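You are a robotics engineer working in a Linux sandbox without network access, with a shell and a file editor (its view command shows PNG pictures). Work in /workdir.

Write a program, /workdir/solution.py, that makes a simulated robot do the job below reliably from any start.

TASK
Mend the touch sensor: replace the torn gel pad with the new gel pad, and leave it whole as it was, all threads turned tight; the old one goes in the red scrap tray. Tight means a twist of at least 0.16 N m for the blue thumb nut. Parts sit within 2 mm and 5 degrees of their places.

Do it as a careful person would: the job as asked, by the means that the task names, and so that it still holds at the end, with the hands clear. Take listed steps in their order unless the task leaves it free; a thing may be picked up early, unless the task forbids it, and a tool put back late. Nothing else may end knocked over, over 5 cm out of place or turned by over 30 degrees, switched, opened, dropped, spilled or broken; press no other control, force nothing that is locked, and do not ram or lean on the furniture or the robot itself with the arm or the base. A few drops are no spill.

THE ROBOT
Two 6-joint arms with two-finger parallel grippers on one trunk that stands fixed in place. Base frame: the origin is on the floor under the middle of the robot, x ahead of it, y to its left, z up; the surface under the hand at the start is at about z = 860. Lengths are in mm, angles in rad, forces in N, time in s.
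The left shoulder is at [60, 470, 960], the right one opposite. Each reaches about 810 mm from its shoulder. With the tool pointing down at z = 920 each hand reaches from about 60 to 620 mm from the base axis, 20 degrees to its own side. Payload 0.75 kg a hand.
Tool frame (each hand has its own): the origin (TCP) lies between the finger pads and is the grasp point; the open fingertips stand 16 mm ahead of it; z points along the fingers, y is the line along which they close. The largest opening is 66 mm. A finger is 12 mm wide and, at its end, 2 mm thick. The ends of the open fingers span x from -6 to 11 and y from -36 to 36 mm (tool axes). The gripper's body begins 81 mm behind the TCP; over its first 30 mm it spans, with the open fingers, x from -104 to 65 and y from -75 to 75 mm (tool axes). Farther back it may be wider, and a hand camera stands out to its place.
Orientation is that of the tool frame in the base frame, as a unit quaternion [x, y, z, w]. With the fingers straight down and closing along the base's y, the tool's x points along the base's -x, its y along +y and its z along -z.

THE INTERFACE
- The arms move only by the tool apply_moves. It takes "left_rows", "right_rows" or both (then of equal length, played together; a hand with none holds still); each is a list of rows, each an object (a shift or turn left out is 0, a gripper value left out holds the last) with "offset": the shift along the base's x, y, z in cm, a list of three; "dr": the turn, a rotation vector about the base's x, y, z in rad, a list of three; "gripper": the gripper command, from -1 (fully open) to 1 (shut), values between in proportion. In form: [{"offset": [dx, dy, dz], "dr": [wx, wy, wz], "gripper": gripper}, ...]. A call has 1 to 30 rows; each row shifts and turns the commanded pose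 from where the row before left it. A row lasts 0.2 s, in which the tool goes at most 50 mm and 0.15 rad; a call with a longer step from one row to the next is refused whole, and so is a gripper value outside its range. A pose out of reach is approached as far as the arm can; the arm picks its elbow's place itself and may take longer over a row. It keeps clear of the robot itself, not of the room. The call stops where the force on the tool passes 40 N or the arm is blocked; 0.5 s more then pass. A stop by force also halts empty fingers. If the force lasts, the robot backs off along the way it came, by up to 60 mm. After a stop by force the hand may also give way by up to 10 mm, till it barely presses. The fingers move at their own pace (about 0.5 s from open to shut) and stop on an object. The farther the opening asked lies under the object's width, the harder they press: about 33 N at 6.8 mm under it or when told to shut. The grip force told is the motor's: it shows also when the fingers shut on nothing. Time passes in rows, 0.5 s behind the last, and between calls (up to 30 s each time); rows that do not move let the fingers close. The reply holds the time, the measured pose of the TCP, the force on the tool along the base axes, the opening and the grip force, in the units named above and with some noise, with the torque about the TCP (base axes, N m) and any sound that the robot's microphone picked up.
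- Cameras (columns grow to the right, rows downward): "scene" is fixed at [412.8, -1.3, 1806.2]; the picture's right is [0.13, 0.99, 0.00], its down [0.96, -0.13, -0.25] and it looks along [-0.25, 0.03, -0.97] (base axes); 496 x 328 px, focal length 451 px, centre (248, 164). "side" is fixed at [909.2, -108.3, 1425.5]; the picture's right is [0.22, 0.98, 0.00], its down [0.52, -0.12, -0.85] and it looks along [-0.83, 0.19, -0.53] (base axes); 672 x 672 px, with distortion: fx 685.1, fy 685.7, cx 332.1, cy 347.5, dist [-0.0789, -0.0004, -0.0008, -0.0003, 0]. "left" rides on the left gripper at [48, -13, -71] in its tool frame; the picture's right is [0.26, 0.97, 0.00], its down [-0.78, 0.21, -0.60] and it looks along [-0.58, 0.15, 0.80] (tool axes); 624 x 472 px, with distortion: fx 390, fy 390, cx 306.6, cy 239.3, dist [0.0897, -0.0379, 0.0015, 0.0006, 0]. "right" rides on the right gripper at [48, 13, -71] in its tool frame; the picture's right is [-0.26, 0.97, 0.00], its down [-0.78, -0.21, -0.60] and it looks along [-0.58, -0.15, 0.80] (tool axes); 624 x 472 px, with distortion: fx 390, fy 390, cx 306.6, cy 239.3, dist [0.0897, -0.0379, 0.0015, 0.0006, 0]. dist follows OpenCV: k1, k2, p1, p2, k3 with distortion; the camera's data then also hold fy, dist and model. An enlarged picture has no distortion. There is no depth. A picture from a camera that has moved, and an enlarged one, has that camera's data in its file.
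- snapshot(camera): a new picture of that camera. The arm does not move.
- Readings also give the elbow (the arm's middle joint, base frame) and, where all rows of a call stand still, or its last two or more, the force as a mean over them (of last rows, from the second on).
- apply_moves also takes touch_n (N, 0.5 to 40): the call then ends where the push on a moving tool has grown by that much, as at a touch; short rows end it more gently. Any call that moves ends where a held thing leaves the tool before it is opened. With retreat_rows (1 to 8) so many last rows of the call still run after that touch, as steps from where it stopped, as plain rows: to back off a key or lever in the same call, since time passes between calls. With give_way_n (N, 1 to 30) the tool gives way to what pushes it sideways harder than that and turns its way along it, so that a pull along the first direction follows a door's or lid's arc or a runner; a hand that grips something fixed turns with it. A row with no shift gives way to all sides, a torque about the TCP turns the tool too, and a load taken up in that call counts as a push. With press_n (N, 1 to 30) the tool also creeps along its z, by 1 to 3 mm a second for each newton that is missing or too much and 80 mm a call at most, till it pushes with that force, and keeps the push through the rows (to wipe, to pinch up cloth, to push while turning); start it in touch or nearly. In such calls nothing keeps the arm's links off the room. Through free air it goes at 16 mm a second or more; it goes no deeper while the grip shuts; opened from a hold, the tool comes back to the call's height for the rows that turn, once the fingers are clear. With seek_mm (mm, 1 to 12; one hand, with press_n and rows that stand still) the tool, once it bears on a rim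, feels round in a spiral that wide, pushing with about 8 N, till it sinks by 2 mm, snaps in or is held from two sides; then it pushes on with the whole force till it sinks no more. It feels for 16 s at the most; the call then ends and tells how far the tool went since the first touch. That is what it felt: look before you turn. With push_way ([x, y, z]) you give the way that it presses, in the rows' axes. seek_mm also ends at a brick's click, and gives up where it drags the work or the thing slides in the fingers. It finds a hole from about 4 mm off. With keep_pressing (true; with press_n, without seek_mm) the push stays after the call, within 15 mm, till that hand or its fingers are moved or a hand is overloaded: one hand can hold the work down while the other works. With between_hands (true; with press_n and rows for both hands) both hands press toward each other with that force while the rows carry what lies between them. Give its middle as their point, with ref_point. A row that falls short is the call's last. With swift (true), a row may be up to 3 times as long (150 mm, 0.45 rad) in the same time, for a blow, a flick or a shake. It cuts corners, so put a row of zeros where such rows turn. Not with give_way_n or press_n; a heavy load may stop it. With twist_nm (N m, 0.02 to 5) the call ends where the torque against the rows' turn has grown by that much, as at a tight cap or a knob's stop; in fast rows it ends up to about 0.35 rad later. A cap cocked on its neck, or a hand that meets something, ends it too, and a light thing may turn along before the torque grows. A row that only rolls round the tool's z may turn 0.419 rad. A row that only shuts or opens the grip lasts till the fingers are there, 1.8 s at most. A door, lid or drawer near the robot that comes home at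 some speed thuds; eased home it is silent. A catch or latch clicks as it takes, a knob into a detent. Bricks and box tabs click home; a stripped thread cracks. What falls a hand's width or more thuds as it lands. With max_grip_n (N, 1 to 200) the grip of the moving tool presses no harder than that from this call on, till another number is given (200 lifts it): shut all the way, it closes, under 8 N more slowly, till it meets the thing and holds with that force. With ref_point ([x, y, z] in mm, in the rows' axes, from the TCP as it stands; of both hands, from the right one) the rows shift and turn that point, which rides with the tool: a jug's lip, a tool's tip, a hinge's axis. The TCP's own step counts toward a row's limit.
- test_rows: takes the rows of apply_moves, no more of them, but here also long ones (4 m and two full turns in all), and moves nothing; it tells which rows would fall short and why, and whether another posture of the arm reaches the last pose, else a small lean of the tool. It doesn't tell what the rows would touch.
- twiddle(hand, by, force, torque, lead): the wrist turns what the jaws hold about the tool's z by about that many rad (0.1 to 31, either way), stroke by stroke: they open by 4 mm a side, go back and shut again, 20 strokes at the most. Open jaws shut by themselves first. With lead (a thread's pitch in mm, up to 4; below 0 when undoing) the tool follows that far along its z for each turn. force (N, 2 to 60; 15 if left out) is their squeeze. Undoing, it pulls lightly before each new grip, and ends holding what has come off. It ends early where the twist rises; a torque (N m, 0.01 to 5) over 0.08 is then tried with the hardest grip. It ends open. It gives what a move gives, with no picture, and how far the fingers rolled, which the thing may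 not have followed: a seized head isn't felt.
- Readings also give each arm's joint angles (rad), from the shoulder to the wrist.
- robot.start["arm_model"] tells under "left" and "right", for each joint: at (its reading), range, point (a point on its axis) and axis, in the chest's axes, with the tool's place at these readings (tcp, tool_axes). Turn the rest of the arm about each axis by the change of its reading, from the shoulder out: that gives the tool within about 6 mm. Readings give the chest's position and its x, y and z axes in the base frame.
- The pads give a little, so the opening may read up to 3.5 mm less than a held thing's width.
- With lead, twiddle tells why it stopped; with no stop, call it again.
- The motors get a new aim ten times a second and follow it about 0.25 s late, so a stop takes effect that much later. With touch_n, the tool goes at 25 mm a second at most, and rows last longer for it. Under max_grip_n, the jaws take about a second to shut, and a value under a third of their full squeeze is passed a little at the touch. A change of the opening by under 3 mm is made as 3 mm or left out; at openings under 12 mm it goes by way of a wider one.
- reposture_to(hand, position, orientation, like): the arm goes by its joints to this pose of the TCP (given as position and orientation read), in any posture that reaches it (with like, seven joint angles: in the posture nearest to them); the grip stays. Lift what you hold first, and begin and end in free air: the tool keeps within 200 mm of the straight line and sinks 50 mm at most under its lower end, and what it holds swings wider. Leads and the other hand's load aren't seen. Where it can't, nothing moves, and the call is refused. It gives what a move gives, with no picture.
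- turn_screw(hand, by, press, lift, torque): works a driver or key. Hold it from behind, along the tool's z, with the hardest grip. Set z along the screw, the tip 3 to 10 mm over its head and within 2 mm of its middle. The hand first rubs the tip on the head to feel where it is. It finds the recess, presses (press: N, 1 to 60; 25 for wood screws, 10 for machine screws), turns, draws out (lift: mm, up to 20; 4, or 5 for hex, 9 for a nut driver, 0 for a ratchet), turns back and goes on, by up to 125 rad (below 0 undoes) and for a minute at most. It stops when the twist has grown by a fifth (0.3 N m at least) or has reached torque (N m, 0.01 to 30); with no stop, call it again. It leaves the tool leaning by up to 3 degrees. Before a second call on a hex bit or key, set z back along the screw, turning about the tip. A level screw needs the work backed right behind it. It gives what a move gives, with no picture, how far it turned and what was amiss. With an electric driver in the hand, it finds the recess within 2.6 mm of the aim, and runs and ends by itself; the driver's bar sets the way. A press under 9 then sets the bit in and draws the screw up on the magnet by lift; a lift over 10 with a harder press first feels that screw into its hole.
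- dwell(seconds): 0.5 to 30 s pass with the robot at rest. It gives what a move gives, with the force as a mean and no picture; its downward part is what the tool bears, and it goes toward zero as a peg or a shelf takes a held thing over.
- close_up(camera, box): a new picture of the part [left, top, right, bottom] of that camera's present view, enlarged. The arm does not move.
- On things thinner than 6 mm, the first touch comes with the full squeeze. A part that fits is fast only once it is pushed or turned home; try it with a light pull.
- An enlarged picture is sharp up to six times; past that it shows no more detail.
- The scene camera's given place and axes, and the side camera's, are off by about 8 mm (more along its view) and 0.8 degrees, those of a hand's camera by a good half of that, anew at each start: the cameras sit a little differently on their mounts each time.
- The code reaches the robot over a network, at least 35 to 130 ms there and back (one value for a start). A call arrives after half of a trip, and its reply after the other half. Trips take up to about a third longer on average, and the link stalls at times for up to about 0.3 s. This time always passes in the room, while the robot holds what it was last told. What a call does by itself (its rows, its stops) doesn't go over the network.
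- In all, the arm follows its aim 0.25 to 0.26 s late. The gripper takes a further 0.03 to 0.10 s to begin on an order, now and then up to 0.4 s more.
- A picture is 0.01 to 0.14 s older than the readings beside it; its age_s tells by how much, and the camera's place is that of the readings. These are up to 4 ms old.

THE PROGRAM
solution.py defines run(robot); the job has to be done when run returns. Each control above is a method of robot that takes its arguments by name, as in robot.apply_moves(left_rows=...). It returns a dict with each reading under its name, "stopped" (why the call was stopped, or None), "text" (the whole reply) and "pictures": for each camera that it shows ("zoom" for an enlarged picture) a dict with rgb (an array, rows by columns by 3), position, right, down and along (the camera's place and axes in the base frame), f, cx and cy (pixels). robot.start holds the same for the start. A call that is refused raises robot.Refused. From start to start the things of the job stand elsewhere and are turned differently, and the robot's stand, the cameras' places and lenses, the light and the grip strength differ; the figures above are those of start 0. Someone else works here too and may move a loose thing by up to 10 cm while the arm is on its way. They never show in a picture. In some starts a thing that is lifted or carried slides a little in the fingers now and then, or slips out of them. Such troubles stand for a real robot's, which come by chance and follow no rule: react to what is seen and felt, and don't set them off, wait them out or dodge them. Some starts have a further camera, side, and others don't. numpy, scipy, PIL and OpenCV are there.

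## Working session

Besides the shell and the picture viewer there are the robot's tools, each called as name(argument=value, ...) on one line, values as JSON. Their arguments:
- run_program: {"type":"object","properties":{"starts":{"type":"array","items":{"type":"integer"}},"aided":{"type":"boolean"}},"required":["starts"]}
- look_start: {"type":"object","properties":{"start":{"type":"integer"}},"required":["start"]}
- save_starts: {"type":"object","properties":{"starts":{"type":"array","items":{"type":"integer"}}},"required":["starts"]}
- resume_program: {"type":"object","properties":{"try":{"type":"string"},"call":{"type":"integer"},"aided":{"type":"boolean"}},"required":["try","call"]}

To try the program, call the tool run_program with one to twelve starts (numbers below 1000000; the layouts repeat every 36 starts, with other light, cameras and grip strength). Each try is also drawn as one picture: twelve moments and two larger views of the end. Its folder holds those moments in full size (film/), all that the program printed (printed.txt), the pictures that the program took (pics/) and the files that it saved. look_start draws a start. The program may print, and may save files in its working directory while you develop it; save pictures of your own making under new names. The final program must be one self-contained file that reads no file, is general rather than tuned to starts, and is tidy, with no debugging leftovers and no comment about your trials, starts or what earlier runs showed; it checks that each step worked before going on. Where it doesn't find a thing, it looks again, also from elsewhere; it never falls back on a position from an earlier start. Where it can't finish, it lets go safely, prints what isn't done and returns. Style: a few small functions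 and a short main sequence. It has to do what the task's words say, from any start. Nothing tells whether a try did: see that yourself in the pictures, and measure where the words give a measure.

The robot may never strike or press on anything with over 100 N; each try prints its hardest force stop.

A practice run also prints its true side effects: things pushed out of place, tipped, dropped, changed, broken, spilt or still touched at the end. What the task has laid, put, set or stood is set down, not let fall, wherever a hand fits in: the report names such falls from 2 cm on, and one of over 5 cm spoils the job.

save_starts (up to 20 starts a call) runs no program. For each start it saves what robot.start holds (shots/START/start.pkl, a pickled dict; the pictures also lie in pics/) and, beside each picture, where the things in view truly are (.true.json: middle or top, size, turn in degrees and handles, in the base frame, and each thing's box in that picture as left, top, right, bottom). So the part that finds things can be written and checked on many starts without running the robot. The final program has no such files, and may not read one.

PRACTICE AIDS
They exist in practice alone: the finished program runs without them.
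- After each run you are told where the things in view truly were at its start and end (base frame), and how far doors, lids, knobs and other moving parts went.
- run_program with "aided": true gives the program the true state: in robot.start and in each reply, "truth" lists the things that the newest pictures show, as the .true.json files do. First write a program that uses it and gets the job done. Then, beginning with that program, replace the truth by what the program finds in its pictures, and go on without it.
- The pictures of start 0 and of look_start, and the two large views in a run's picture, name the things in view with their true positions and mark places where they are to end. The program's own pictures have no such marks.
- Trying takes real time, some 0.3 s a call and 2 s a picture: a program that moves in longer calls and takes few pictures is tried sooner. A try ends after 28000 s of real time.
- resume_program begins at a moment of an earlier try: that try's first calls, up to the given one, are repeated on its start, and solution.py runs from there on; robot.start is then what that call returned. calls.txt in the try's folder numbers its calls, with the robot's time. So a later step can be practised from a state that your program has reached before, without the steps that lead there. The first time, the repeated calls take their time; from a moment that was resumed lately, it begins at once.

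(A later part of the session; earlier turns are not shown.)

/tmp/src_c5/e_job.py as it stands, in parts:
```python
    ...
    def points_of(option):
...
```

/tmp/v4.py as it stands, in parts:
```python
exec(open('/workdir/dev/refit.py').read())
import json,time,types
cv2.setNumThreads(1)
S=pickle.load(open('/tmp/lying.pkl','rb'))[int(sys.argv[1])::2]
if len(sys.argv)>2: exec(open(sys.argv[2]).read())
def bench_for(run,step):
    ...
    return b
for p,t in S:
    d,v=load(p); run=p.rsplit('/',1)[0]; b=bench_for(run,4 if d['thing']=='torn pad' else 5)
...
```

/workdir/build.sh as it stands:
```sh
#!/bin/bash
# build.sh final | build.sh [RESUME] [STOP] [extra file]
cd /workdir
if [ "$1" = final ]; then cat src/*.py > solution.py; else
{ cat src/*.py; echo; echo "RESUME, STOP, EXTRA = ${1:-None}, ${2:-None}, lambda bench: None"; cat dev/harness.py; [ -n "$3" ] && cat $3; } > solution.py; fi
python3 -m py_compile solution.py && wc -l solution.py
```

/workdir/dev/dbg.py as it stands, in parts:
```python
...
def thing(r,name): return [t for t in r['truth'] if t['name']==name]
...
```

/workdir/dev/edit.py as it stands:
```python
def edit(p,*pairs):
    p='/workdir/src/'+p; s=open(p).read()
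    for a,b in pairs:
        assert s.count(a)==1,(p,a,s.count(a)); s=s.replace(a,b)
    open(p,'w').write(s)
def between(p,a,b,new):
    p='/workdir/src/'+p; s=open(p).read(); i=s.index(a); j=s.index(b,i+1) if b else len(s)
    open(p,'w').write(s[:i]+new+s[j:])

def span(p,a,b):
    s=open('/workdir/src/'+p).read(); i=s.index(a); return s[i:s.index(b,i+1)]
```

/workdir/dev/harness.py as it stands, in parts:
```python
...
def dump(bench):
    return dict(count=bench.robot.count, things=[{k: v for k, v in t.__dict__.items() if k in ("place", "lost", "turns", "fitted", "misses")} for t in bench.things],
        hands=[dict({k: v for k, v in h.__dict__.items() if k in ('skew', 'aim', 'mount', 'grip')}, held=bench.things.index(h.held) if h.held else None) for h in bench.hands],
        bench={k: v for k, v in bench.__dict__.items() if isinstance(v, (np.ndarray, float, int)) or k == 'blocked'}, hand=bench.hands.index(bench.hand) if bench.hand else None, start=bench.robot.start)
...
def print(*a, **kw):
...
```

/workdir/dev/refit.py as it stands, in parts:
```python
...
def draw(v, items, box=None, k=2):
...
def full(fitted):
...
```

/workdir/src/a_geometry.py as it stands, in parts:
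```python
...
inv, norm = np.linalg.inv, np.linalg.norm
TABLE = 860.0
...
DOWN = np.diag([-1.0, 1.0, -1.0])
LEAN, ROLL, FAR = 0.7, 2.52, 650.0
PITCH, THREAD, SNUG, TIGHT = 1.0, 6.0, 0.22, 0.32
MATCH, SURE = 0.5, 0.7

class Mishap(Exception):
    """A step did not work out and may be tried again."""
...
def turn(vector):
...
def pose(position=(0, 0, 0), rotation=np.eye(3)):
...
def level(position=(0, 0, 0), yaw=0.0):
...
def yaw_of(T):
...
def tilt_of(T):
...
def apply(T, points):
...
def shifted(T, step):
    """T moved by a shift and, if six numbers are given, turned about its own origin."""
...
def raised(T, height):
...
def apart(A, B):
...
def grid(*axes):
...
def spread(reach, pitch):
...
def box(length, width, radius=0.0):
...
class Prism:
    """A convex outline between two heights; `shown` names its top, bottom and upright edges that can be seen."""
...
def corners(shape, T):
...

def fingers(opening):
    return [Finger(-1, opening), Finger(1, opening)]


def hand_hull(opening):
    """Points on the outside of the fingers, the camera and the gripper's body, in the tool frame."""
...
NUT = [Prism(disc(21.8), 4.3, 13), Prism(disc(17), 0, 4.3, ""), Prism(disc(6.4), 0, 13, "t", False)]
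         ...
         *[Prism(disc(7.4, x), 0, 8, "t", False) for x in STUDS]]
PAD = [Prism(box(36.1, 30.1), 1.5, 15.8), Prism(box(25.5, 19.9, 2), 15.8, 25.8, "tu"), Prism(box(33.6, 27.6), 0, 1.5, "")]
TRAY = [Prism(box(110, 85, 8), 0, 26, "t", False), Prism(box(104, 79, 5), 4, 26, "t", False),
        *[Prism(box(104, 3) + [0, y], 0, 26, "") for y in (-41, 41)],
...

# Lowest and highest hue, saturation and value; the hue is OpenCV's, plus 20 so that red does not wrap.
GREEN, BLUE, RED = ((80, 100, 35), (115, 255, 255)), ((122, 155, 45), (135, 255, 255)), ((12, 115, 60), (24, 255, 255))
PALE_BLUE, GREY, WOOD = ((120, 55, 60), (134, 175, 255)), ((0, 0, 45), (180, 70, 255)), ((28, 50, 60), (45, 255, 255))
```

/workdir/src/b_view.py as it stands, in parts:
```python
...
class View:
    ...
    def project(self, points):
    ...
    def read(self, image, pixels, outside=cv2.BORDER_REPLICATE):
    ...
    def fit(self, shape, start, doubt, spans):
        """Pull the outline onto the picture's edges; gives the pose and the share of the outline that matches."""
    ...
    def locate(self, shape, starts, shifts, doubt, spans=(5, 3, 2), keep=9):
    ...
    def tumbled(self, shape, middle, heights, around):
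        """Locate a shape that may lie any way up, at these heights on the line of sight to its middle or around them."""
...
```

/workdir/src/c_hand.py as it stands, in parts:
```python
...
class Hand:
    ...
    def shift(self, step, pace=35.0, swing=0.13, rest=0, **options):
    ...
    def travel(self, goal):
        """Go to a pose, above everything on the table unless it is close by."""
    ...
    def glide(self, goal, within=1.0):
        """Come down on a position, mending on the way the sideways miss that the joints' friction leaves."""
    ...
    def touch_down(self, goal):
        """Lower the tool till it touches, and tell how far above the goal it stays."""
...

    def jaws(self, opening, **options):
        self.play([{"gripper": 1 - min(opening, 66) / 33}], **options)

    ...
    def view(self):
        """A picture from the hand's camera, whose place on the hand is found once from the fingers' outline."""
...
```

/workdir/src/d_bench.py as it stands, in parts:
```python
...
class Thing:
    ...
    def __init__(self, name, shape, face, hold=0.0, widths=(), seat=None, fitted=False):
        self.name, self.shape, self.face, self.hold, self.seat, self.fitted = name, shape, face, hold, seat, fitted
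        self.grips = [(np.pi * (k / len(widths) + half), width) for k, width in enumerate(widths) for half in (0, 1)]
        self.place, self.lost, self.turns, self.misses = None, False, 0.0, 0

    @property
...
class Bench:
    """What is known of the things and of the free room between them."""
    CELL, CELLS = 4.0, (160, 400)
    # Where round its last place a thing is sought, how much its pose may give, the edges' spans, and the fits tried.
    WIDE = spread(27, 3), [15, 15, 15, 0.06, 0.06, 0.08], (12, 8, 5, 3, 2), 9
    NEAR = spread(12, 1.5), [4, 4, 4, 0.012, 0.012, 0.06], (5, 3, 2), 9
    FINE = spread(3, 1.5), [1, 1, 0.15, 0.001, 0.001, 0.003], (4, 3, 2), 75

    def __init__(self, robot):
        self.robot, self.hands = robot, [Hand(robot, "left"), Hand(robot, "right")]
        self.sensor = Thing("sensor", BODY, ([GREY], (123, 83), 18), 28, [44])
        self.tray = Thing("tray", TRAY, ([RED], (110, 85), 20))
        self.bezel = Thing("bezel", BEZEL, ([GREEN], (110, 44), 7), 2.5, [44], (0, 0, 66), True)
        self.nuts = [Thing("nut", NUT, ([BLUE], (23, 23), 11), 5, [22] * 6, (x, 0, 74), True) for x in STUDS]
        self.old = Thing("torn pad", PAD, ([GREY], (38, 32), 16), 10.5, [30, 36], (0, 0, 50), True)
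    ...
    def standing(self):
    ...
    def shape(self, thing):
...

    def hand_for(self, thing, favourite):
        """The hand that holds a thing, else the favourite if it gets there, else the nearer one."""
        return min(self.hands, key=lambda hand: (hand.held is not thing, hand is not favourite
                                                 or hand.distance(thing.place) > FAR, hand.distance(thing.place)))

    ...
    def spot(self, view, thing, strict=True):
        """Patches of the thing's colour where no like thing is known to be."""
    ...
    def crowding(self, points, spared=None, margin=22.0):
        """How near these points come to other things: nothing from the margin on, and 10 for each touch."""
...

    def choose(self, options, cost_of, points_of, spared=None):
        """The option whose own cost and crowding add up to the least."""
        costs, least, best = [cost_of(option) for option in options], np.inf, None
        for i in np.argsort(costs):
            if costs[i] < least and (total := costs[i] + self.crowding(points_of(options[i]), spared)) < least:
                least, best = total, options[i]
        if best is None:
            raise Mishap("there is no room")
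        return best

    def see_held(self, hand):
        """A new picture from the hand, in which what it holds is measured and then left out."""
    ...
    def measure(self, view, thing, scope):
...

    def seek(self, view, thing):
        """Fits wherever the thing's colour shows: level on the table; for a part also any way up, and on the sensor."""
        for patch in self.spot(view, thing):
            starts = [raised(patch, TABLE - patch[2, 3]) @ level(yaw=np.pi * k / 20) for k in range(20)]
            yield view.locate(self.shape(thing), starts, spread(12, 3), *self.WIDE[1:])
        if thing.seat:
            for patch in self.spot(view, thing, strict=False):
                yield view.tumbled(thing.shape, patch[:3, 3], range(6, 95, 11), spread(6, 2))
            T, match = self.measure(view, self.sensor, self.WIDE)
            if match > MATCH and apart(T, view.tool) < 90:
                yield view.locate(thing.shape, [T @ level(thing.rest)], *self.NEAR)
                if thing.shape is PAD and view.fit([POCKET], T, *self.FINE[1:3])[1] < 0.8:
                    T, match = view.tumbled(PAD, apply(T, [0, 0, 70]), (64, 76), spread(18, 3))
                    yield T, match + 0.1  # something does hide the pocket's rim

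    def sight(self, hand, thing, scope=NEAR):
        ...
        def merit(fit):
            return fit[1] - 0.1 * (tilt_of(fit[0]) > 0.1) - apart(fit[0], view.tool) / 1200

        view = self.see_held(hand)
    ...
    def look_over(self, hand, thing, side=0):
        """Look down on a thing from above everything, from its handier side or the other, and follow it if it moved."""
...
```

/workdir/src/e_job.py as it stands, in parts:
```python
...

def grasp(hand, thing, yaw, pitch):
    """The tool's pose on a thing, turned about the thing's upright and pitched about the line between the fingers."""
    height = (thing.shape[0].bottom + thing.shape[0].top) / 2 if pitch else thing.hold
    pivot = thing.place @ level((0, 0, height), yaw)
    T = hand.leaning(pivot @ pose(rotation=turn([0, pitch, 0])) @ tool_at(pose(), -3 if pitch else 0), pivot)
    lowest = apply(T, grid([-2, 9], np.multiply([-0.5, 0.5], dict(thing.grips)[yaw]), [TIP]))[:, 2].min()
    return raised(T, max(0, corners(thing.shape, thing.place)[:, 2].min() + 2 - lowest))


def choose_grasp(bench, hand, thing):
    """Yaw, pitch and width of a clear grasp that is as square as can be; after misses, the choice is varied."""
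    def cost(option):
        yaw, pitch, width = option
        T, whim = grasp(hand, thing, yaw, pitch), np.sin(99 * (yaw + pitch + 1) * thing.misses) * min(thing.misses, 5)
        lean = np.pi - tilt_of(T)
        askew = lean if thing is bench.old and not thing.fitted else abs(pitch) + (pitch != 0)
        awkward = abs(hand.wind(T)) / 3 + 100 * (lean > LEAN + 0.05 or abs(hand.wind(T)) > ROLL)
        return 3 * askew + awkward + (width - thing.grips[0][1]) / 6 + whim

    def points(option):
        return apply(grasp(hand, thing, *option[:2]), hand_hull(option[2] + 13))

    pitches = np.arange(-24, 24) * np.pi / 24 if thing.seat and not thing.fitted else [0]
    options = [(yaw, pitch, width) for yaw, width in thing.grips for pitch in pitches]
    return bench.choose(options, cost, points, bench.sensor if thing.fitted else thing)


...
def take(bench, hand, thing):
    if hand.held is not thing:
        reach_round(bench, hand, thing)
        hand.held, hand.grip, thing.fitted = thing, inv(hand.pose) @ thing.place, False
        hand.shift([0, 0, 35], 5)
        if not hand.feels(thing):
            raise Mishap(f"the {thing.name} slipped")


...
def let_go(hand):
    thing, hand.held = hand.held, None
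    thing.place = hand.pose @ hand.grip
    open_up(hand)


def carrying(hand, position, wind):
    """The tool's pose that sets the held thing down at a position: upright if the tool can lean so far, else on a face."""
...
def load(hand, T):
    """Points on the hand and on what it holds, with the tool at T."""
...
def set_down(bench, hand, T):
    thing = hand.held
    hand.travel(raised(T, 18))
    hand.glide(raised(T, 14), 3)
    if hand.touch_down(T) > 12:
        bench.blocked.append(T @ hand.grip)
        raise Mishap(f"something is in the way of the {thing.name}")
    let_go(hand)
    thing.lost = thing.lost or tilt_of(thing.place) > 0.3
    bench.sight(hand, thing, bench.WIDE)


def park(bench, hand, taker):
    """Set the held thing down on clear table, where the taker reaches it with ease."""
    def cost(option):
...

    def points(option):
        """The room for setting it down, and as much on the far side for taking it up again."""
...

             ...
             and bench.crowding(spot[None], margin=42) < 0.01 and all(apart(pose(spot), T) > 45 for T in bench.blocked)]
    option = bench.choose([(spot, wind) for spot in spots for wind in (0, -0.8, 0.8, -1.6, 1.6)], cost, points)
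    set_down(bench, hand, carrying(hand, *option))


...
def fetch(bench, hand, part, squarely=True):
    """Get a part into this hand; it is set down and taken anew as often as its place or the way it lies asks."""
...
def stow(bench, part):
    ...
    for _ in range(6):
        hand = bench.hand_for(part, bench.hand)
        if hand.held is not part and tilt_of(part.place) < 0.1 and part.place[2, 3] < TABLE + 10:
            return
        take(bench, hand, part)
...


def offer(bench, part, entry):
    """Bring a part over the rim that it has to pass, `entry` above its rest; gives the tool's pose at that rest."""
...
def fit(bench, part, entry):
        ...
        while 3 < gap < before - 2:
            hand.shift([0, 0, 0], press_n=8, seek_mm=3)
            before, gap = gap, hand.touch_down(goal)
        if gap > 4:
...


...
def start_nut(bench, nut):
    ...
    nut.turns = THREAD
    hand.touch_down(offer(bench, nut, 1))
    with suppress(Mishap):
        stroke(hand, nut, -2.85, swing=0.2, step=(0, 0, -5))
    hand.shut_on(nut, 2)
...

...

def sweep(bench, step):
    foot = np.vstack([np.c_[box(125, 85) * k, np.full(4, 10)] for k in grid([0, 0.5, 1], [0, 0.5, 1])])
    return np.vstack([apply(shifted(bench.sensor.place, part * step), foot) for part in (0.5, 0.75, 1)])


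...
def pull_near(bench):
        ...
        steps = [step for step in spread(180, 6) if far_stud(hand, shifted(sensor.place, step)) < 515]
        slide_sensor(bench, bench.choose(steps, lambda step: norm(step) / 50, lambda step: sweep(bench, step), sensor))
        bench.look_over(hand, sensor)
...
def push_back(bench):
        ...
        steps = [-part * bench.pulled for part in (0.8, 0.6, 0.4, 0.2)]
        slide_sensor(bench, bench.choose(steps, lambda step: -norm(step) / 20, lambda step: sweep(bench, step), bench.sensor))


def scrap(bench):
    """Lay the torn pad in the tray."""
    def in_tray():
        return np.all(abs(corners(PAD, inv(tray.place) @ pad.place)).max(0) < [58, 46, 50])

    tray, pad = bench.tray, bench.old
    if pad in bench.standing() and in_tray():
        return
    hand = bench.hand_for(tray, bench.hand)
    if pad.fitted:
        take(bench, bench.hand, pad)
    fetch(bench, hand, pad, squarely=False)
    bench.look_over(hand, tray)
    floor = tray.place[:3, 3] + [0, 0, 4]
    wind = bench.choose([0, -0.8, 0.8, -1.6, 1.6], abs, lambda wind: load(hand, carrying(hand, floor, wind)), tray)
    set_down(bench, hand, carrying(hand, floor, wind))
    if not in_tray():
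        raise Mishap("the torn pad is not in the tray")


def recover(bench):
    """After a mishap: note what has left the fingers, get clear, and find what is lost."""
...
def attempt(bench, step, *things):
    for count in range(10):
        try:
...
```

```bash
cd /workdir && cp -r src src_034 && cat > /tmp/e1.py <<'EOF'
import sys; sys.path.insert(0,'/workdir/dev')
from edit import *
edit('a_geometry.py',
('''def fingers(opening):''','''def afloat(shape, T):
    return corners(shape, T)[:, 2].min() - TABLE


def lying(shape, place, tip):
    """Poses in every direction of a shape that lies on the table, tipped over this way, with its middle at a place."""
    middle = pose((0, 0, -corners(shape, pose())[:, 2].max() / 2))
    poses = [place @ level(yaw=np.pi * k / 20) @ pose(rotation=turn(tip)) @ middle for k in range(40 if any(tip) else 20)]
    return [raised(T, -afloat(shape, T)) for T in poses]


def fingers(opening):'''),
('''TRAY = [''','''TIPS = [(0, 0, 0), (np.pi / 2, 0, 0), (0, np.pi / 2, 0), (0, 2, 0), (np.pi, 0, 0)]
TRAY = ['''))
between('d_bench.py','    def seek(self','            T, match = self.measure(view, self.sensor, self.WIDE)','''    def seek(self, view, thing):
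        """Fits wherever the thing's colour shows: on the table; for a part also any way up, and on the sensor."""
        for patch in self.spot(view, thing, strict=not thing.seat):
            for tip in TIPS if thing.shape in (PAD, NUT) else TIPS[:1]:
                yield view.locate(self.shape(thing), lying(thing.shape, patch, tip), spread(12, 3), *self.WIDE[1:])
            if thing.seat:
                yield view.tumbled(thing.shape, patch[:3, 3], range(6, 95, 11), spread(6, 2))
        if thing.seat:
''')
edit('d_bench.py',
('''            return fit[1] - 0.1 * (tilt_of(fit[0]) > 0.1) - apart(fit[0], view.tool) / 1200
''','''            T, match = fit
            return match - 0.1 * (tilt_of(T) > 0.1) - apart(T, view.tool) / 1200 - np.clip(abs(afloat(thing.shape, T) - 1), 3, 15) / 80
'''))
EOF
python3 /tmp/e1.py && (python3 /tmp/v4.py 0 > /tmp/b0.txt & python3 /tmp/v4.py 1 > /tmp/b1.txt; wait); sort /tmp/b0.txt /tmp/b1.txt | grep -v " OK "; cat /tmp/b?.txt | grep -c " OK "
```

```text
033 146/401_new near  [-3.  2.  7.] dtilt 1/90 dyaw -51 xz 1.0 foot 4 m 0.72 19s
033 150/399_new near  [-15.  -3.  15.] dtilt 5/90 dyaw -35 xz 1.0 foot 14 m 0.90 12s
033 150/406_new near  [-17.  -5.  12.] dtilt 4/90 dyaw -32 xz 1.0 foot 11 m 0.89 16s
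033 150/442_new near  [-13.   9.  -2.] dtilt 2/90 dyaw -75 xz -1.0 foot -3 m 0.89 12s
033 150/449_new near  [-17.   6.   1.] dtilt 22/90 dyaw -13 xz -0.9 foot 1 m 0.86 17s
033 150/643_new WRONG [  53. -117.  -13.] dtilt 21/114 dyaw -62 xz -0.6 foot -16 m 0.74 6s
034 146/423_new near  [  1. -10.  19.] dtilt -2/90 dyaw 44 xz -1.0 foot 15 m 0.88 23s
034 146/438_new near  [-3. -6. 18.] dtilt 1/90 dyaw -55 xz -1.0 foot 15 m 0.91 22s
034 146/479_new near  [6. 1. 3.] dtilt 16/90 dyaw -0 xz 0.2 foot -1 m 0.69 16s
034 146/482_new near  [5. 1. 6.] dtilt 16/90 dyaw -45 xz -0.9 foot -1 m 0.82 24s
034 150/461_new near  [-1. -3.  3.] dtilt 18/90 dyaw -3 xz 0.1 foot 2 m 0.84 19s
034 150/631_new near  [ 2. -3. -2.] dtilt 14/90 dyaw 1 xz 0.1 foot -5 m 0.73 12s
034 150/659_new near  [ 4.  4. 21.] dtilt 10/90 dyaw 29 xz 0.9 foot 15 m 0.80 18s
35
```

```bash
cd /workdir && cat > /tmp/v5.py <<'EOF'
import sys; names=sys.argv[1:]; sys.argv=['',0]
src=open('/tmp/v4.py').read(); exec(src[:src.index('for p,t in S:')])
S=pickle.load(open('/tmp/lying.pkl','rb')); ims=[]
for p,t in S:
    if p[14:-12] not in names: continue
    d,v=load(p); run=p.rsplit('/',1)[0]; b=bench_for(run,5)
    v.place=d['fits'][-1]['place']; v.free=d['fits'][0]['free'].copy(); v.tool=d['tool']
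    th=b.new; th.fitted=False; th.lost=True; th.place=d['fits'][0]['starts'][0]
    P=b.spot(v,th,False); 
    best=max((v.locate(PAD,[T for T in lying(PAD,level(t['centre']),tip) if abs((np.degrees(yaw_of(T))-t['yaw']+90)%180-90)<12 or tip[1]],spread(15,1.5),*b.WIDE[1:3],40) for tip in (TIPS[1:2] if '034' in p else TIPS[2:3])),key=lambda f:f[1])
    print(p[14:-4],[ (T[:3,3]-t['centre']).round() for T in P],'right',round(best[1],2),(apply(best[0],[0,0,13])-t['centre']).round(),round(np.degrees(tilt_of(best[0]))))
    u,w=v.project(apply(best[0],[0,0,13])[None])[0].astype(int); u=np.clip(u,55,624-55); w=np.clip(w,55,472-55)
    ims.append(np.vstack([draw(v,[],box=(u-55,w-55,u+55,w+55),k=2),draw(v,[(PAD,best[0],(0,0,255))],box=(u-55,w-55,u+55,w+55),k=2)]))
cv2.imwrite('t.png',np.hstack(ims))
EOF
python3 /tmp/v5.py 146/423 146/438 146/479 146/482 150/461 150/631 150/659
```

```text
146/423_new_pad [array([ 5., -2.,  1.]), array([ 5., -2.,  1.]), array([118.,  24.,   1.])] right 0.81 [ 2. -7. 11.] 89
146/438_new_pad [array([ 6., -2.,  1.]), array([ 5., -2.,  1.]), array([113.,  27.,   1.])] right 0.8 [ 1. -4.  8.] 90
146/479_new_pad [array([7., 1., 1.]), array([  70., -119.,    1.])] right 0.71 [ 2.  2. -1.] 89
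146/482_new_pad [array([ 6., -1.,  1.]), array([5., 3., 1.]), array([-16., -75.,   1.])] right 0.72 [ 1.  1. -1.] 89
150/461_new_pad [array([-0., -3.,  1.]), array([-4., 14.,  1.]), array([109.,  34.,   1.])] right 0.75 [-1.  2. -0.] 89
150/631_new_pad [array([ 1., -2.,  1.]), array([-2.,  6.,  1.])] right 0.71 [-1.  1.  0.] 89
150/659_new_pad [array([-2., -1.,  1.]), array([4., 7., 1.]), array([-35.,  53.,   1.])] right 0.73 [1. 3. 4.] 90
```

View /workdir/t.png

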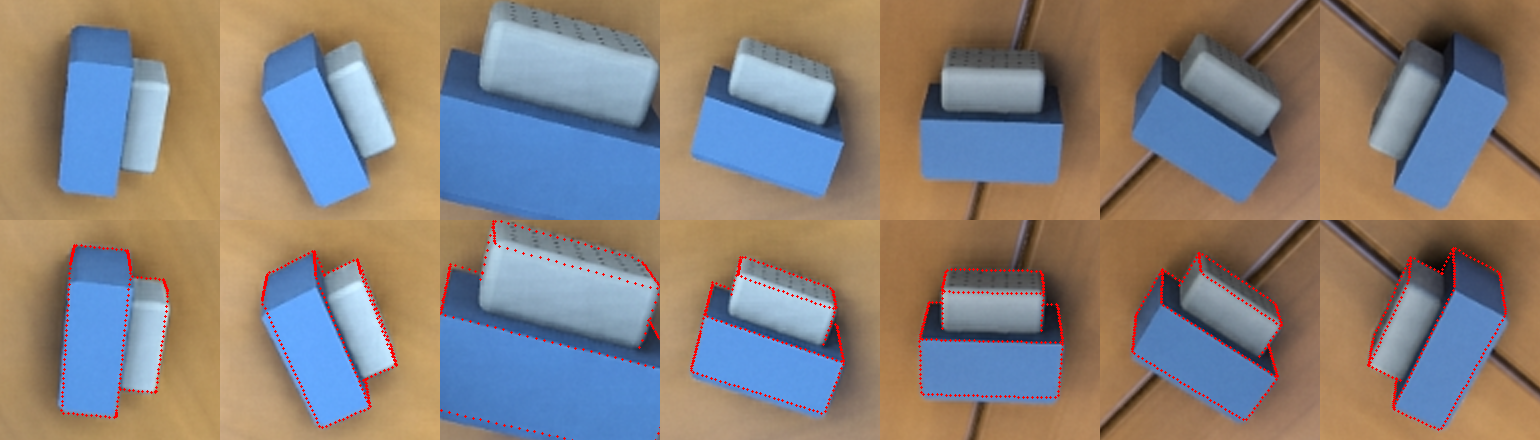

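```bash
cd /workdir && cat > /tmp/v6.py <<'EOF'
import sys; sys.argv=['',0]
src=open('/tmp/v4.py').read(); exec(src[:src.index('for p,t in S:')])
S=pickle.load(open('/tmp/lying.pkl','rb'))
import os
if not os.path.exists('/tmp/right.pkl'):
    R=[]
    M=[Prism(box(36.1, 30.1), 1.5, 15.8), Prism(box(25.5, 19.9, 2), 15.8, 25.8), Prism(box(33.6, 27.6), 0, 1.5, "b")]
    for p,t in S:
        d,v=load(p); v.place=d['fits'][-1]['place']; v.free=d['fits'][0]['free'].copy()
        tips=TIPS[3:4] if t['tilt']>100 else TIPS[1:3]
        best=max((v.locate(M,lying(M,level(t['centre']),tip),spread(15,1.5),[15,15,2,.03,.03,.08],(8,5,3,2),30) for tip in tips),key=lambda f:f[1])
        R.append((p,best[0],t['tilt']))
    for p in sorted(glob.glob('runs/03[34]_start*/[0-9]*_pad.pkl'))[::3]:
        d,v=load(p)
        f=d['fits'][-1]
        if len(d['fits'])==1 and f['match']>.6 and tilt_of(f['T'])<.1: R.append((p,f['T'],0))
    pickle.dump(R,open('/tmp/right.pkl','wb'))
R=pickle.load(open('/tmp/right.pkl','rb')); V=[]
for p,T,tilt in R:
    d,v=load(p); v.place=d['fits'][-1]['place']; v.free=d['fits'][0]['free'].copy(); V.append((v,T,(tilt>0,'torn' in p)))
def test(name,M):
    out={}
    for v,T,k in V: out.setdefault(k,[]).append(v.fit(M,T,[3,3,3,.03,.03,.03],(4,3,2))[1])
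    print(name,*[f"{'lying' if k[0] else 'up'}{'-torn' if k[1] else ''} n{len(x)} {np.mean(x):.3f}/{np.quantile(x,.15):.2f}" for k,x in sorted(out.items())],sep='  ')
A=Prism(box(36.1, 30.1), 1.5, 15.8); C=Prism(box(33.6, 27.6), 0, 1.5, ""); Cb=Prism(box(33.6, 27.6), 0, 1.5, "b")
D=lambda shown="tu",top=25.8,l=25.5,w=19.9,r=2: Prism(box(l,w,r),15.8,top,shown)
test('now',[A,D(),C]); test('Cb',[A,D(),Cb]); test('Db',[A,D("tbu"),C]); test('CbDb',[A,D("tbu"),Cb])
for z in (0,.5,1): test(f'plain {z}',[Prism(box(36.1, 30.1), z, 15.8),D("tbu")])
for top in (25.3,26.3,26.8): test(f'top {top}',[A,D("tbu",top),Cb])
for l,w in ((26,20),(25,19),(26.5,20.5)): test(f'dome {l}',[A,D("tbu",l=l,w=w),Cb])
for z,i in ((1,1),(1.5,1.5),(1,.5),(2,1.5)): test(f'chamfer {z} {i}',[Prism(box(36.1, 30.1), z, 15.8),D("tbu"),Prism(box(36.1-2*i, 30.1-2*i), 0, z, "b")])
EOF
python3 /tmp/v6.py
```

```text
now  up n15 0.962/0.93  up-torn n7 0.887/0.86  lying n45 0.808/0.71  lying-torn n3 0.676/0.50
Cb  up n15 0.962/0.93  up-torn n7 0.887/0.86  lying n45 0.809/0.70  lying-torn n3 0.682/0.51
Db  up n15 0.926/0.88  up-torn n7 0.826/0.80  lying n45 0.793/0.68  lying-torn n3 0.645/0.48
CbDb  up n15 0.926/0.88  up-torn n7 0.826/0.80  lying n45 0.798/0.70  lying-torn n3 0.650/0.48
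plain 0  up n15 0.936/0.87  up-torn n7 0.834/0.82  lying n45 0.783/0.72  lying-torn n3 0.613/0.47
plain 0.5  up n15 0.938/0.88  up-torn n7 0.833/0.81  lying n45 0.775/0.68  lying-torn n3 0.602/0.47
plain 1  up n15 0.933/0.88  up-torn n7 0.831/0.81  lying n45 0.776/0.67  lying-torn n3 0.606/0.46
top 25.3  up n15 0.942/0.90  up-torn n7 0.850/0.82  lying n45 0.760/0.65  lying-torn n3 0.630/0.46
top 26.3  up n15 0.901/0.83  up-torn n7 0.790/0.75  lying n45 0.805/0.71  lying-torn n3 0.650/0.49
top 26.8  up n15 0.860/0.79  up-torn n7 0.730/0.67  lying n45 0.789/0.71  lying-torn n3 0.608/0.48
dome 26  up n15 0.905/0.86  up-torn n7 0.807/0.76  lying n45 0.794/0.69  lying-torn n3 0.643/0.47
dome 25  up n15 0.862/0.76  up-torn n7 0.830/0.71  lying n45 0.783/0.69  lying-torn n3 0.620/0.46
dome 26.5  up n15 0.782/0.76  up-torn n7 0.706/0.63  lying n45 0.775/0.66  lying-torn n3 0.622/0.45
chamfer 1 1  up n15 0.933/0.88  up-torn n7 0.831/0.81  lying n45 0.767/0.67  lying-torn n3 0.613/0.47
chamfer 1.5 1.5  up n15 0.926/0.88  up-torn n7 0.826/0.80  lying n45 0.789/0.68  lying-torn n3 0.634/0.47
chamfer 1 0.5  up n15 0.936/0.89  up-torn n7 0.834/0.81  lying n45 0.748/0.68  lying-torn n3 0.605/0.48
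chamfer 2 1.5  up n15 0.922/0.87  up-torn n7 0.824/0.80  lying n45 0.787/0.68  lying-torn n3 0.626/0.46
```

```bash
cd /workdir && cat > /tmp/e2.py <<'EOF'
import sys; sys.path.insert(0,'/workdir/dev')
from edit import *
edit('a_geometry.py',('Prism(box(33.6, 27.6), 0, 1.5, "")]','Prism(box(33.6, 27.6), 0, 1.5, "b")]'))
edit('d_bench.py',('- 1), 3, 15) / 80','- 1), 3, 15) / 50'),
('''                yield view.locate(self.shape(thing), lying(thing.shape, patch, tip), spread(12, 3), *self.WIDE[1:])''',
'''                yield view.locate(self.shape(thing), lying(thing.shape, patch, tip), spread(12, 3), *self.WIDE[1:])
                yield view.locate(self.shape(thing), lying(thing.shape, patch, tip), spread(9, 1.5), [4, 4, 1, 0.012, 0.012, 0.06], (5,3,2))'''))
EOF
python3 /tmp/e2.py && (python3 /tmp/v4.py 0 > /tmp/b0.txt & python3 /tmp/v4.py 1 > /tmp/b1.txt; wait); sort /tmp/b0.txt /tmp/b1.txt | grep -v " OK "; cat /tmp/b?.txt | grep -c " OK "
```

```text
033 146/401_new near  [-3.  2.  8.] dtilt 1/90 dyaw -87 xz 1.0 foot 4 m 0.72 20s
033 150/399_new near  [-13.  -1.   8.] dtilt 5/90 dyaw 17 xz 1.0 foot 7 m 0.85 13s
033 150/442_new near  [-13.   9.  -2.] dtilt 2/90 dyaw -75 xz -1.0 foot -3 m 0.89 14s
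033 150/643_new none 7s
034 146/418_new near  [ 2. -1.  7.] dtilt 17/90 dyaw 79 xz -1.0 foot 3 m 0.54 19s
034 146/479_new none 13s
034 146/616_new near  [ 2. -2.  8.] dtilt 19/90 dyaw 82 xz 0.9 foot 5 m 0.85 18s
41
```

```bash
cd /workdir && cat > /tmp/e3.py <<'EOF'
import sys; sys.path.insert(0,'/workdir/dev')
from edit import *
edit('a_geometry.py',('TIPS = [(0, 0, 0), (np.pi / 2, 0, 0), (0, np.pi / 2, 0), (0, 2, 0), (np.pi, 0, 0)]\n',''),
('def lying(shape, place, tip):','def lying(shape, place, tip=(0, 0, 0)):'),
('''
# Lowest and highest hue''','''TIPS = [(np.pi / 2, 0, 0), (0, np.pi / 2, 0), (0, 2, 0), (np.pi, 0, 0)]  # how a small part comes to rest if it tips over

# Lowest and highest hue'''))
between('d_bench.py','    def seek(self','            if thing.seat:\n                yield view.tumbled','''    def seek(self, view, thing):
        """Fits wherever the thing's colour shows: on the table; for a part also any way up, and on the sensor."""
        for patch in self.spot(view, thing, strict=not thing.seat):
            yield view.locate(self.shape(thing), lying(thing.shape, patch), spread(12, 3), *self.WIDE[1:])
            for tip in TIPS if thing.shape in (PAD, NUT) else []:
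                yield view.locate(thing.shape, lying(thing.shape, patch, tip), *self.FLAT)
''')
edit('d_bench.py',('''    FINE = spread''','''    FLAT = spread(9, 1.5), [4, 4, 1, 0.012, 0.012, 0.06], (5, 3, 2), 9
    FINE = spread'''),
('''    def choose(self, options, cost_of, points_of, spared=None):
        """The option whose own cost and crowding add up to the least."""
        costs, least, best = [cost_of(option) for option in options], np.inf, None
        for i in np.argsort(costs):
            if costs[i] < least and (total := costs[i] + self.crowding(points_of(options[i]), spared)) < least:
                least, best = total, options[i]
        if best is None:
            raise Mishap("there is no room")
        return best

''',''),
('''            return match - 0.1 * (tilt_of(T) > 0.1) - apart(T, view.tool) / 1200 - np.clip(abs(afloat(thing.shape, T) - 1), 3, 15) / 50
''','''            off_table = np.clip(abs(afloat(thing.shape, T) - 1), 3, 15) if thing.seat else 0
            return match - 0.1 * (tilt_of(T) > 0.1) - apart(T, view.tool) / 1200 - off_table / 50
'''),
('''        self.place, self.lost, self.turns, self.misses = None, False, 0.0, 0
''','''        self.place, self.lost, self.laid, self.turns, self.misses = None, False, False, 0.0, 0
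'''),
('''    def hand_for(self''','''    def in_tray(self, part):
        return np.all(abs(corners(part.shape, inv(self.tray.place) @ part.place)).max(0) < [58, 46, 50])

    def hand_for(self'''))
edit('c_hand.py',('''    def jaws(self''','''    def feel_in(self):
        """Press lightly, and feel round for the hole or the stud that the held part goes on."""
        self.shift([0, 0, 0], press_n=8, seek_mm=3)

    def jaws(self'''))
edit('e_job.py',
('''def grasp(hand, thing, yaw, pitch):''','''def choose(options, cost_of, trouble_of):
    """The option whose cost and trouble add up to the least; the trouble is worked out only where it can matter."""
    costs, least, best = [cost_of(option) for option in options], np.inf, None
    for i in np.argsort(costs):
        if costs[i] < least and (total := costs[i] + trouble_of(options[i])) < least:
            least, best = total, options[i]
    if best is None:
        raise Mishap("there is no room")
    return best


def grasp(hand, thing, yaw, pitch):'''),
('''    def points(option):
        return apply(grasp(hand, thing, *option[:2]), hand_hull(option[2] + 13))
''','''    def trouble(option):
        hull = apply(grasp(hand, thing, *option[:2]), hand_hull(option[2] + 13))
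        return bench.crowding(hull, bench.sensor if thing.fitted else thing)
'''),
('''    options = [(yaw, pitch, width) for yaw, width in thing.grips for pitch in pitches]
    return bench.choose(options, cost, points, bench.sensor if thing.fitted else thing)
''','''    return choose([(yaw, pitch, width) for yaw, width in thing.grips for pitch in pitches], cost, trouble)
'''),
('''        hand.held, hand.grip, thing.fitted = thing, inv(hand.pose) @ thing.place, False
''','''        hand.held, hand.grip, thing.fitted, thing.laid = thing, inv(hand.pose) @ thing.place, False, False
'''),
('''    thing.place = hand.pose @ hand.grip
''','''    thing.place, thing.laid = hand.pose @ hand.grip, True
'''),
('''    thing = hand.held
    hand.travel(raised(T, 18))
    hand.glide(raised(T, 14), 3)
    if hand.touch_down(T) > 12:
''','''    thing, slack = hand.held, 12 + 8 * len(bench.blocked)  # blocked time and again, it hangs lower than is known
    hand.travel(raised(T, slack + 6))
    hand.glide(raised(T, slack + 2), 3)
    if hand.touch_down(T) > slack:
'''),
('''    def points(option):
        """The room for setting it down, and as much on the far side for taking it up again."""
        near = load(hand, carrying(hand, *option))
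        return np.vstack([near, (near - option[0]) * [-1, -1, 1] + option[0]])
''','''    def trouble(option):
        """It has to come down on a face, with as much room on the far side for taking it up again."""
        T = carrying(hand, *option)
        near = load(hand, T)
        far = (near - option[0]) * [-1, -1, 1] + option[0]
        return bench.crowding(np.vstack([near, far])) + 5 * np.sin(2 * tilt_of(T @ hand.grip)) ** 2
'''),
('''    option = bench.choose([(spot, wind) for spot in spots for wind in (0, -0.8, 0.8, -1.6, 1.6)], cost, points)
''','''    option = choose([(spot, wind) for spot in spots for wind in WINDS], cost, trouble)
'''),
('''        if hand.held is not part and tilt_of(part.place) < 0.1 and part.place[2, 3] < TABLE + 10:
''','''        if hand.held is not part and tilt_of(part.place) < 0.1 and part.place[2, 3] < TABLE + 10 and not bench.in_tray(part):
'''),
('''            hand.shift([0, 0, 0], press_n=8, seek_mm=3)
''','''            hand.feel_in()
'''),
('''    hand.touch_down(offer(bench, nut, 1))
''','''    hand.touch_down(offer(bench, nut, 1))
    hand.feel_in()
'''),
('''def sweep(bench, step):
    foot = np.vstack([np.c_[box(125, 85) * k, np.full(4, 10)] for k in grid([0, 0.5, 1], [0, 0.5, 1])])
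    return np.vstack([apply(shifted(bench.sensor.place, part * step), foot) for part in (0.5, 0.75, 1)])
''','''def clearest(bench, steps, cost_of):
    """The best of these steps for the sensor, by its cost and by what lies in the way."""
    def trouble(step):
        swept = [apply(shifted(bench.sensor.place, part * step), foot) for part in (0.5, 0.75, 1)]
        return bench.crowding(np.vstack(swept), bench.sensor)

    foot = np.vstack([np.c_[box(125, 85) * k, np.full(4, 10)] for k in grid([0, 0.5, 1], [0, 0.5, 1])])
    return choose(steps, cost_of, trouble)
'''),
('''bench.choose(steps, lambda step: norm(step) / 50, lambda step: sweep(bench, step), sensor))''','''clearest(bench, steps, lambda step: norm(step) / 50))'''),
('''bench.choose(steps, lambda step: -norm(step) / 20, lambda step: sweep(bench, step), bench.sensor))''','''clearest(bench, steps, lambda step: -norm(step) / 20))'''),
('    for count in range(10):','    for count in range(14):'))
between('e_job.py','def scrap(bench):','def recover(','''def scrap(bench):
    """Lay the torn pad in the tray; if it has fallen in, it is taken up and laid down properly."""
    tray, pad = bench.tray, bench.old
    if pad in bench.standing() and bench.in_tray(pad) and (pad.laid or pad.misses > 5):
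        return
    hand = bench.hand_for(tray, bench.hand)
    if pad.fitted:
        take(bench, bench.hand, pad)
    fetch(bench, hand, pad, squarely=False)
    bench.look_over(hand, tray)
    floor = tray.place[:3, 3] + [0, 0, 4]
    wind = choose(WINDS, abs, lambda wind: bench.crowding(load(hand, carrying(hand, floor, wind)), tray))
    set_down(bench, hand, carrying(hand, floor, wind))
    if not bench.in_tray(pad):
        raise Mishap("the torn pad is not in the tray")


''')
edit('a_geometry.py',('LEAN, ROLL, FAR = 0.7, 2.52, 650.0\n','LEAN, ROLL, FAR = 0.7, 2.52, 650.0\nWINDS = 0, -0.8, 0.8, -1.6, 1.6, -2.4, 2.4\n'))
EOF
python3 /tmp/e3.py && sed -i 's/("place", "lost", "turns", "fitted", "misses")/("place", "lost", "turns", "fitted", "misses", "laid")/' dev/harness.py && (python3 /tmp/v4.py 0 > /tmp/b0.txt & python3 /tmp/v4.py 1 > /tmp/b1.txt; wait); sort /tmp/b0.txt /tmp/b1.txt | grep -v " OK "; cat /tmp/b?.txt | grep -c " OK "
```

```text
033 146/401_new near  [-3.  2.  8.] dtilt 1/90 dyaw -87 xz 1.0 foot 4 m 0.72 20s
033 150/399_new near  [-13.  -1.   8.] dtilt 5/90 dyaw 17 xz 1.0 foot 7 m 0.85 12s
033 150/442_new near  [-13.   9.  -2.] dtilt 2/90 dyaw -75 xz -1.0 foot -3 m 0.88 12s
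033 150/643_new none 6s
034 146/438_new near  [ 0. -4.  9.] dtilt 1/90 dyaw -6 xz -0.1 foot 7 m 0.81 19s
034 146/479_new none 14s
034 146/616_new near  [ 1. -2.  8.] dtilt 17/90 dyaw 79 xz 1.0 foot 4 m 0.82 19s
41
```

```bash
cd /workdir && grep -nE "^(===|!! T)" runs/034_start140/log.txt | cut -c1-110 | sed -n 8,18p;  awk '/=== STEP 6/{f=1} /=== STEP 7/{f=0} f' runs/034_start140/log.txt | grep -E "touch_down<fit|seek_mm|^!! T|SIGHT.*offer|truth" | grep -B3 -A0 -E "touch_down|seek_mm|!! T" | sed -E 's/(gel pad|blue thum|torn gel) [^;]*;//g; s/ moved .*skew[^]]*\]//; s/ r\[0. 0. 0.\]//; s/stopped in row.*//; s/  +/ /g' | cut -c1-210 | head -60
```

```text
416:=== STEP 5 fit the new pad (call 377)
439:!! Trouble: TEST DROP new pad at [266.1 228.2 134. ]
496:=== STEP 6 put the bezel on (call 446)
546:!! Trouble: the bezel does not go in
574:!! Trouble: the bezel does not go in
580:!! Trouble: the bezel has slid in the fingers
618:!! Trouble: TEST DROP bezel at [383.3 217.2 134.2]
713:=== STEP 7 screw the nuts on tight (call 637)
1124:=== STEP 8 put the sensor back (call 1008)
1125:!! The sensor is mended.
1126:=== END (call 1008)
 truth sensor bo [398.0, 178.0, 900.0] -104.0 0; bezel [431.0, 168.0, 978.0] -103.0 1; 
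SIGHT 478_sensor offer<fit<attempt m [0.99, 0.84] [397.1 177.4 1.5 yaw 76.8 tilt 0.0 0.0] grip [-0.3 -0.1 17.6] tilt [1.3 0.5]
 truth sensor bo [398.0, 178.0, 900.0] -104.0 0; bezel [399.0, 174.0, 960.0] -105.0 2; 
 485 t630 l touch_down<fit<attempt d[ 0. 0. -36.2] {'touch_n': 5} -> p[398.4 177.1 83. ] z[-2.2 -1. ] q-1.11 f[-2. 0.8 0.1] tz0.05 w43.2 g32.6 
 486 t631 l touch_down<fit<attempt d[ 0. 0. -31.9] {'touch_n': 5} -> p[398.2 177.4 83. ] z[-2.2 -1. ] q-1.12 f[-1. -1.1 0. ] tz0.01 w43.2 g33.3 
 487 t648 l fit<attempt<run d[0. 0. 0.] {'press_n': 8, 'seek_mm': 3} -> p[398.5 180.7 80.2] z[-1. -1.6] q-1.18 f[ 10.6 -11.3 8. ] tz0.28 w43.2 g33.2 the left tool went since the first touch: [0.3, 3.1, -2.9]
 488 t649 l touch_down<fit<attempt d[ 0. 0. -29.1] {'touch_n': 5} -> p[398.2 180.5 80.2] z[-0.6 -2.1] q-1.18 f[-1.3 1.3 -0.7] tz0.01 w43.2 g32.4 
 489 t667 l fit<attempt<run d[0. 0. 0.] {'press_n': 8, 'seek_mm': 3} -> p[400. 178.9 79.4] z[ 0. -2.5] q-1.19 f[ 3.6 -0.5 11.6] tz-0.11 w43.2 g33.6 the left tool went since the first touch: [0.7, -0.8, -0.3]
 490 t668 l touch_down<fit<attempt d[ 0. 0. -28.3] {'touch_n': 5} -> p[399.6 179. 79.7] z[ 0.4 -2.8] q-1.19 f[-2. 2. -0.2] tz0.02 w43.2 g33.3 
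!! Trouble: the bezel does not go in
--
 truth sensor bo [398.0, 178.0, 900.0] -105.0 0; bezel [431.0, 170.0, 976.0] -108.0 3; 
SIGHT 507_sensor offer<fit<attempt m [0.93, 0.92] [397.0 178.4 0.9 yaw 77.1 tilt 0.0 0.0] grip [ 0.2 -0. 17.2] tilt [-4. 0.5]
 truth sensor bo [398.0, 178.0, 900.0] -105.0 0; bezel [397.0, 175.0, 959.0] -105.0 2; 
 513 t691 l touch_down<fit<attempt d[ 0. 0. -37.] {'touch_n': 5} -> p[396.7 179.6 83.1] z[ 0.1 -8.2] q-1.17 f[-0.8 -1.2 1.2] tz0.00 w43.2 g33.3 
 514 t692 l touch_down<fit<attempt d[ 0. 0. -33.1] {'touch_n': 5} -> p[396.2 179.8 83.1] z[ 0.2 -8.3] q-1.17 f[-1.1 0.2 -0.1] tz0.00 w43.2 g33.5 
 515 t710 l fit<attempt<run d[0. 0. 0.] {'press_n': 8, 'seek_mm': 3} -> p[395.4 177.7 82.8] z[ 0.8 -9. ] q-1.17 f[ 5.1 -2.8 10. ] tz0.01 w43.2 g32.8 the left tool went since the first touch: [-2.0, -1.2, -0.2]
 516 t711 l touch_down<fit<attempt d[ 0. 0. -32.8] {'touch_n': 5} -> p[395.3 177.6 82.8] z[ 1.1 -9.1] q-1.17 f[-1.5 1.3 0.9] tz0.04 w43.2 g32.8 
!! Trouble: the bezel does not go in
SIGHT 522_sensor look_over<offer<fit m [0.95, 0.94] [396.7 179.7 -1.1 yaw 76.5 tilt 0.0 0.0] grip [ 0.4 -0.1 17. ] tilt [-6. 0.2]
 truth sensor bo [398.0, 178.0, 900.0] -105.0 0; bezel [386.0, 214.0, 995.0] -17.0 7; 
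!! Trouble: the bezel has slid in the fingers
--
 truth sensor bo [398.0, 178.0, 900.0] -105.0 0; bezel [297.0, 267.0, 864.0] -46.0 0; 
SIGHT 554_sensor look_over<offer<fit m [0.95, 0.93] [396.8 179.5 -1.0 yaw 76.5 tilt 0.0 0.0] grip [ 2.1 -0.3 17.9] tilt [-0.9 4.1]
 truth sensor bo [398.0, 178.0, 900.0] -105.0 0; bezel [381.0, 220.0, 1001.0] -16.0 1; 
!! Trouble: TEST DROP bezel at [383.3 217.2 134.2]
--
 truth sensor bo [398.0, 178.0, 900.0] -105.0 0; bezel [369.0, 187.0, 977.0] -108.0 6; 
SIGHT 628_sensor offer<fit<attempt m [0.91, 0.82] [394.6 179.3 2.4 yaw 76.5 tilt 0.0 0.0] grip [ 1.3 -0.2 17.9] tilt [-0.9 4.1]
 truth sensor bo [398.0, 178.0, 900.0] -105.0 0; bezel [395.0, 178.0, 960.0] -105.0 7; 
 633 t850 l touch_down<fit<attempt d[ 0. 0. -36.5] {'touch_n': 5} -> p[399.6 179.1 70.4] z[-10.3 2.9] q1.96 f[ 1.1 -0.6 3.5] tz-0.02 w43.5 g32.2 
```

```bash
cd /workdir && ./build.sh None None && python3 -m pyflakes solution.py 2>/dev/null | head
```

```text
1338 solution.py
```

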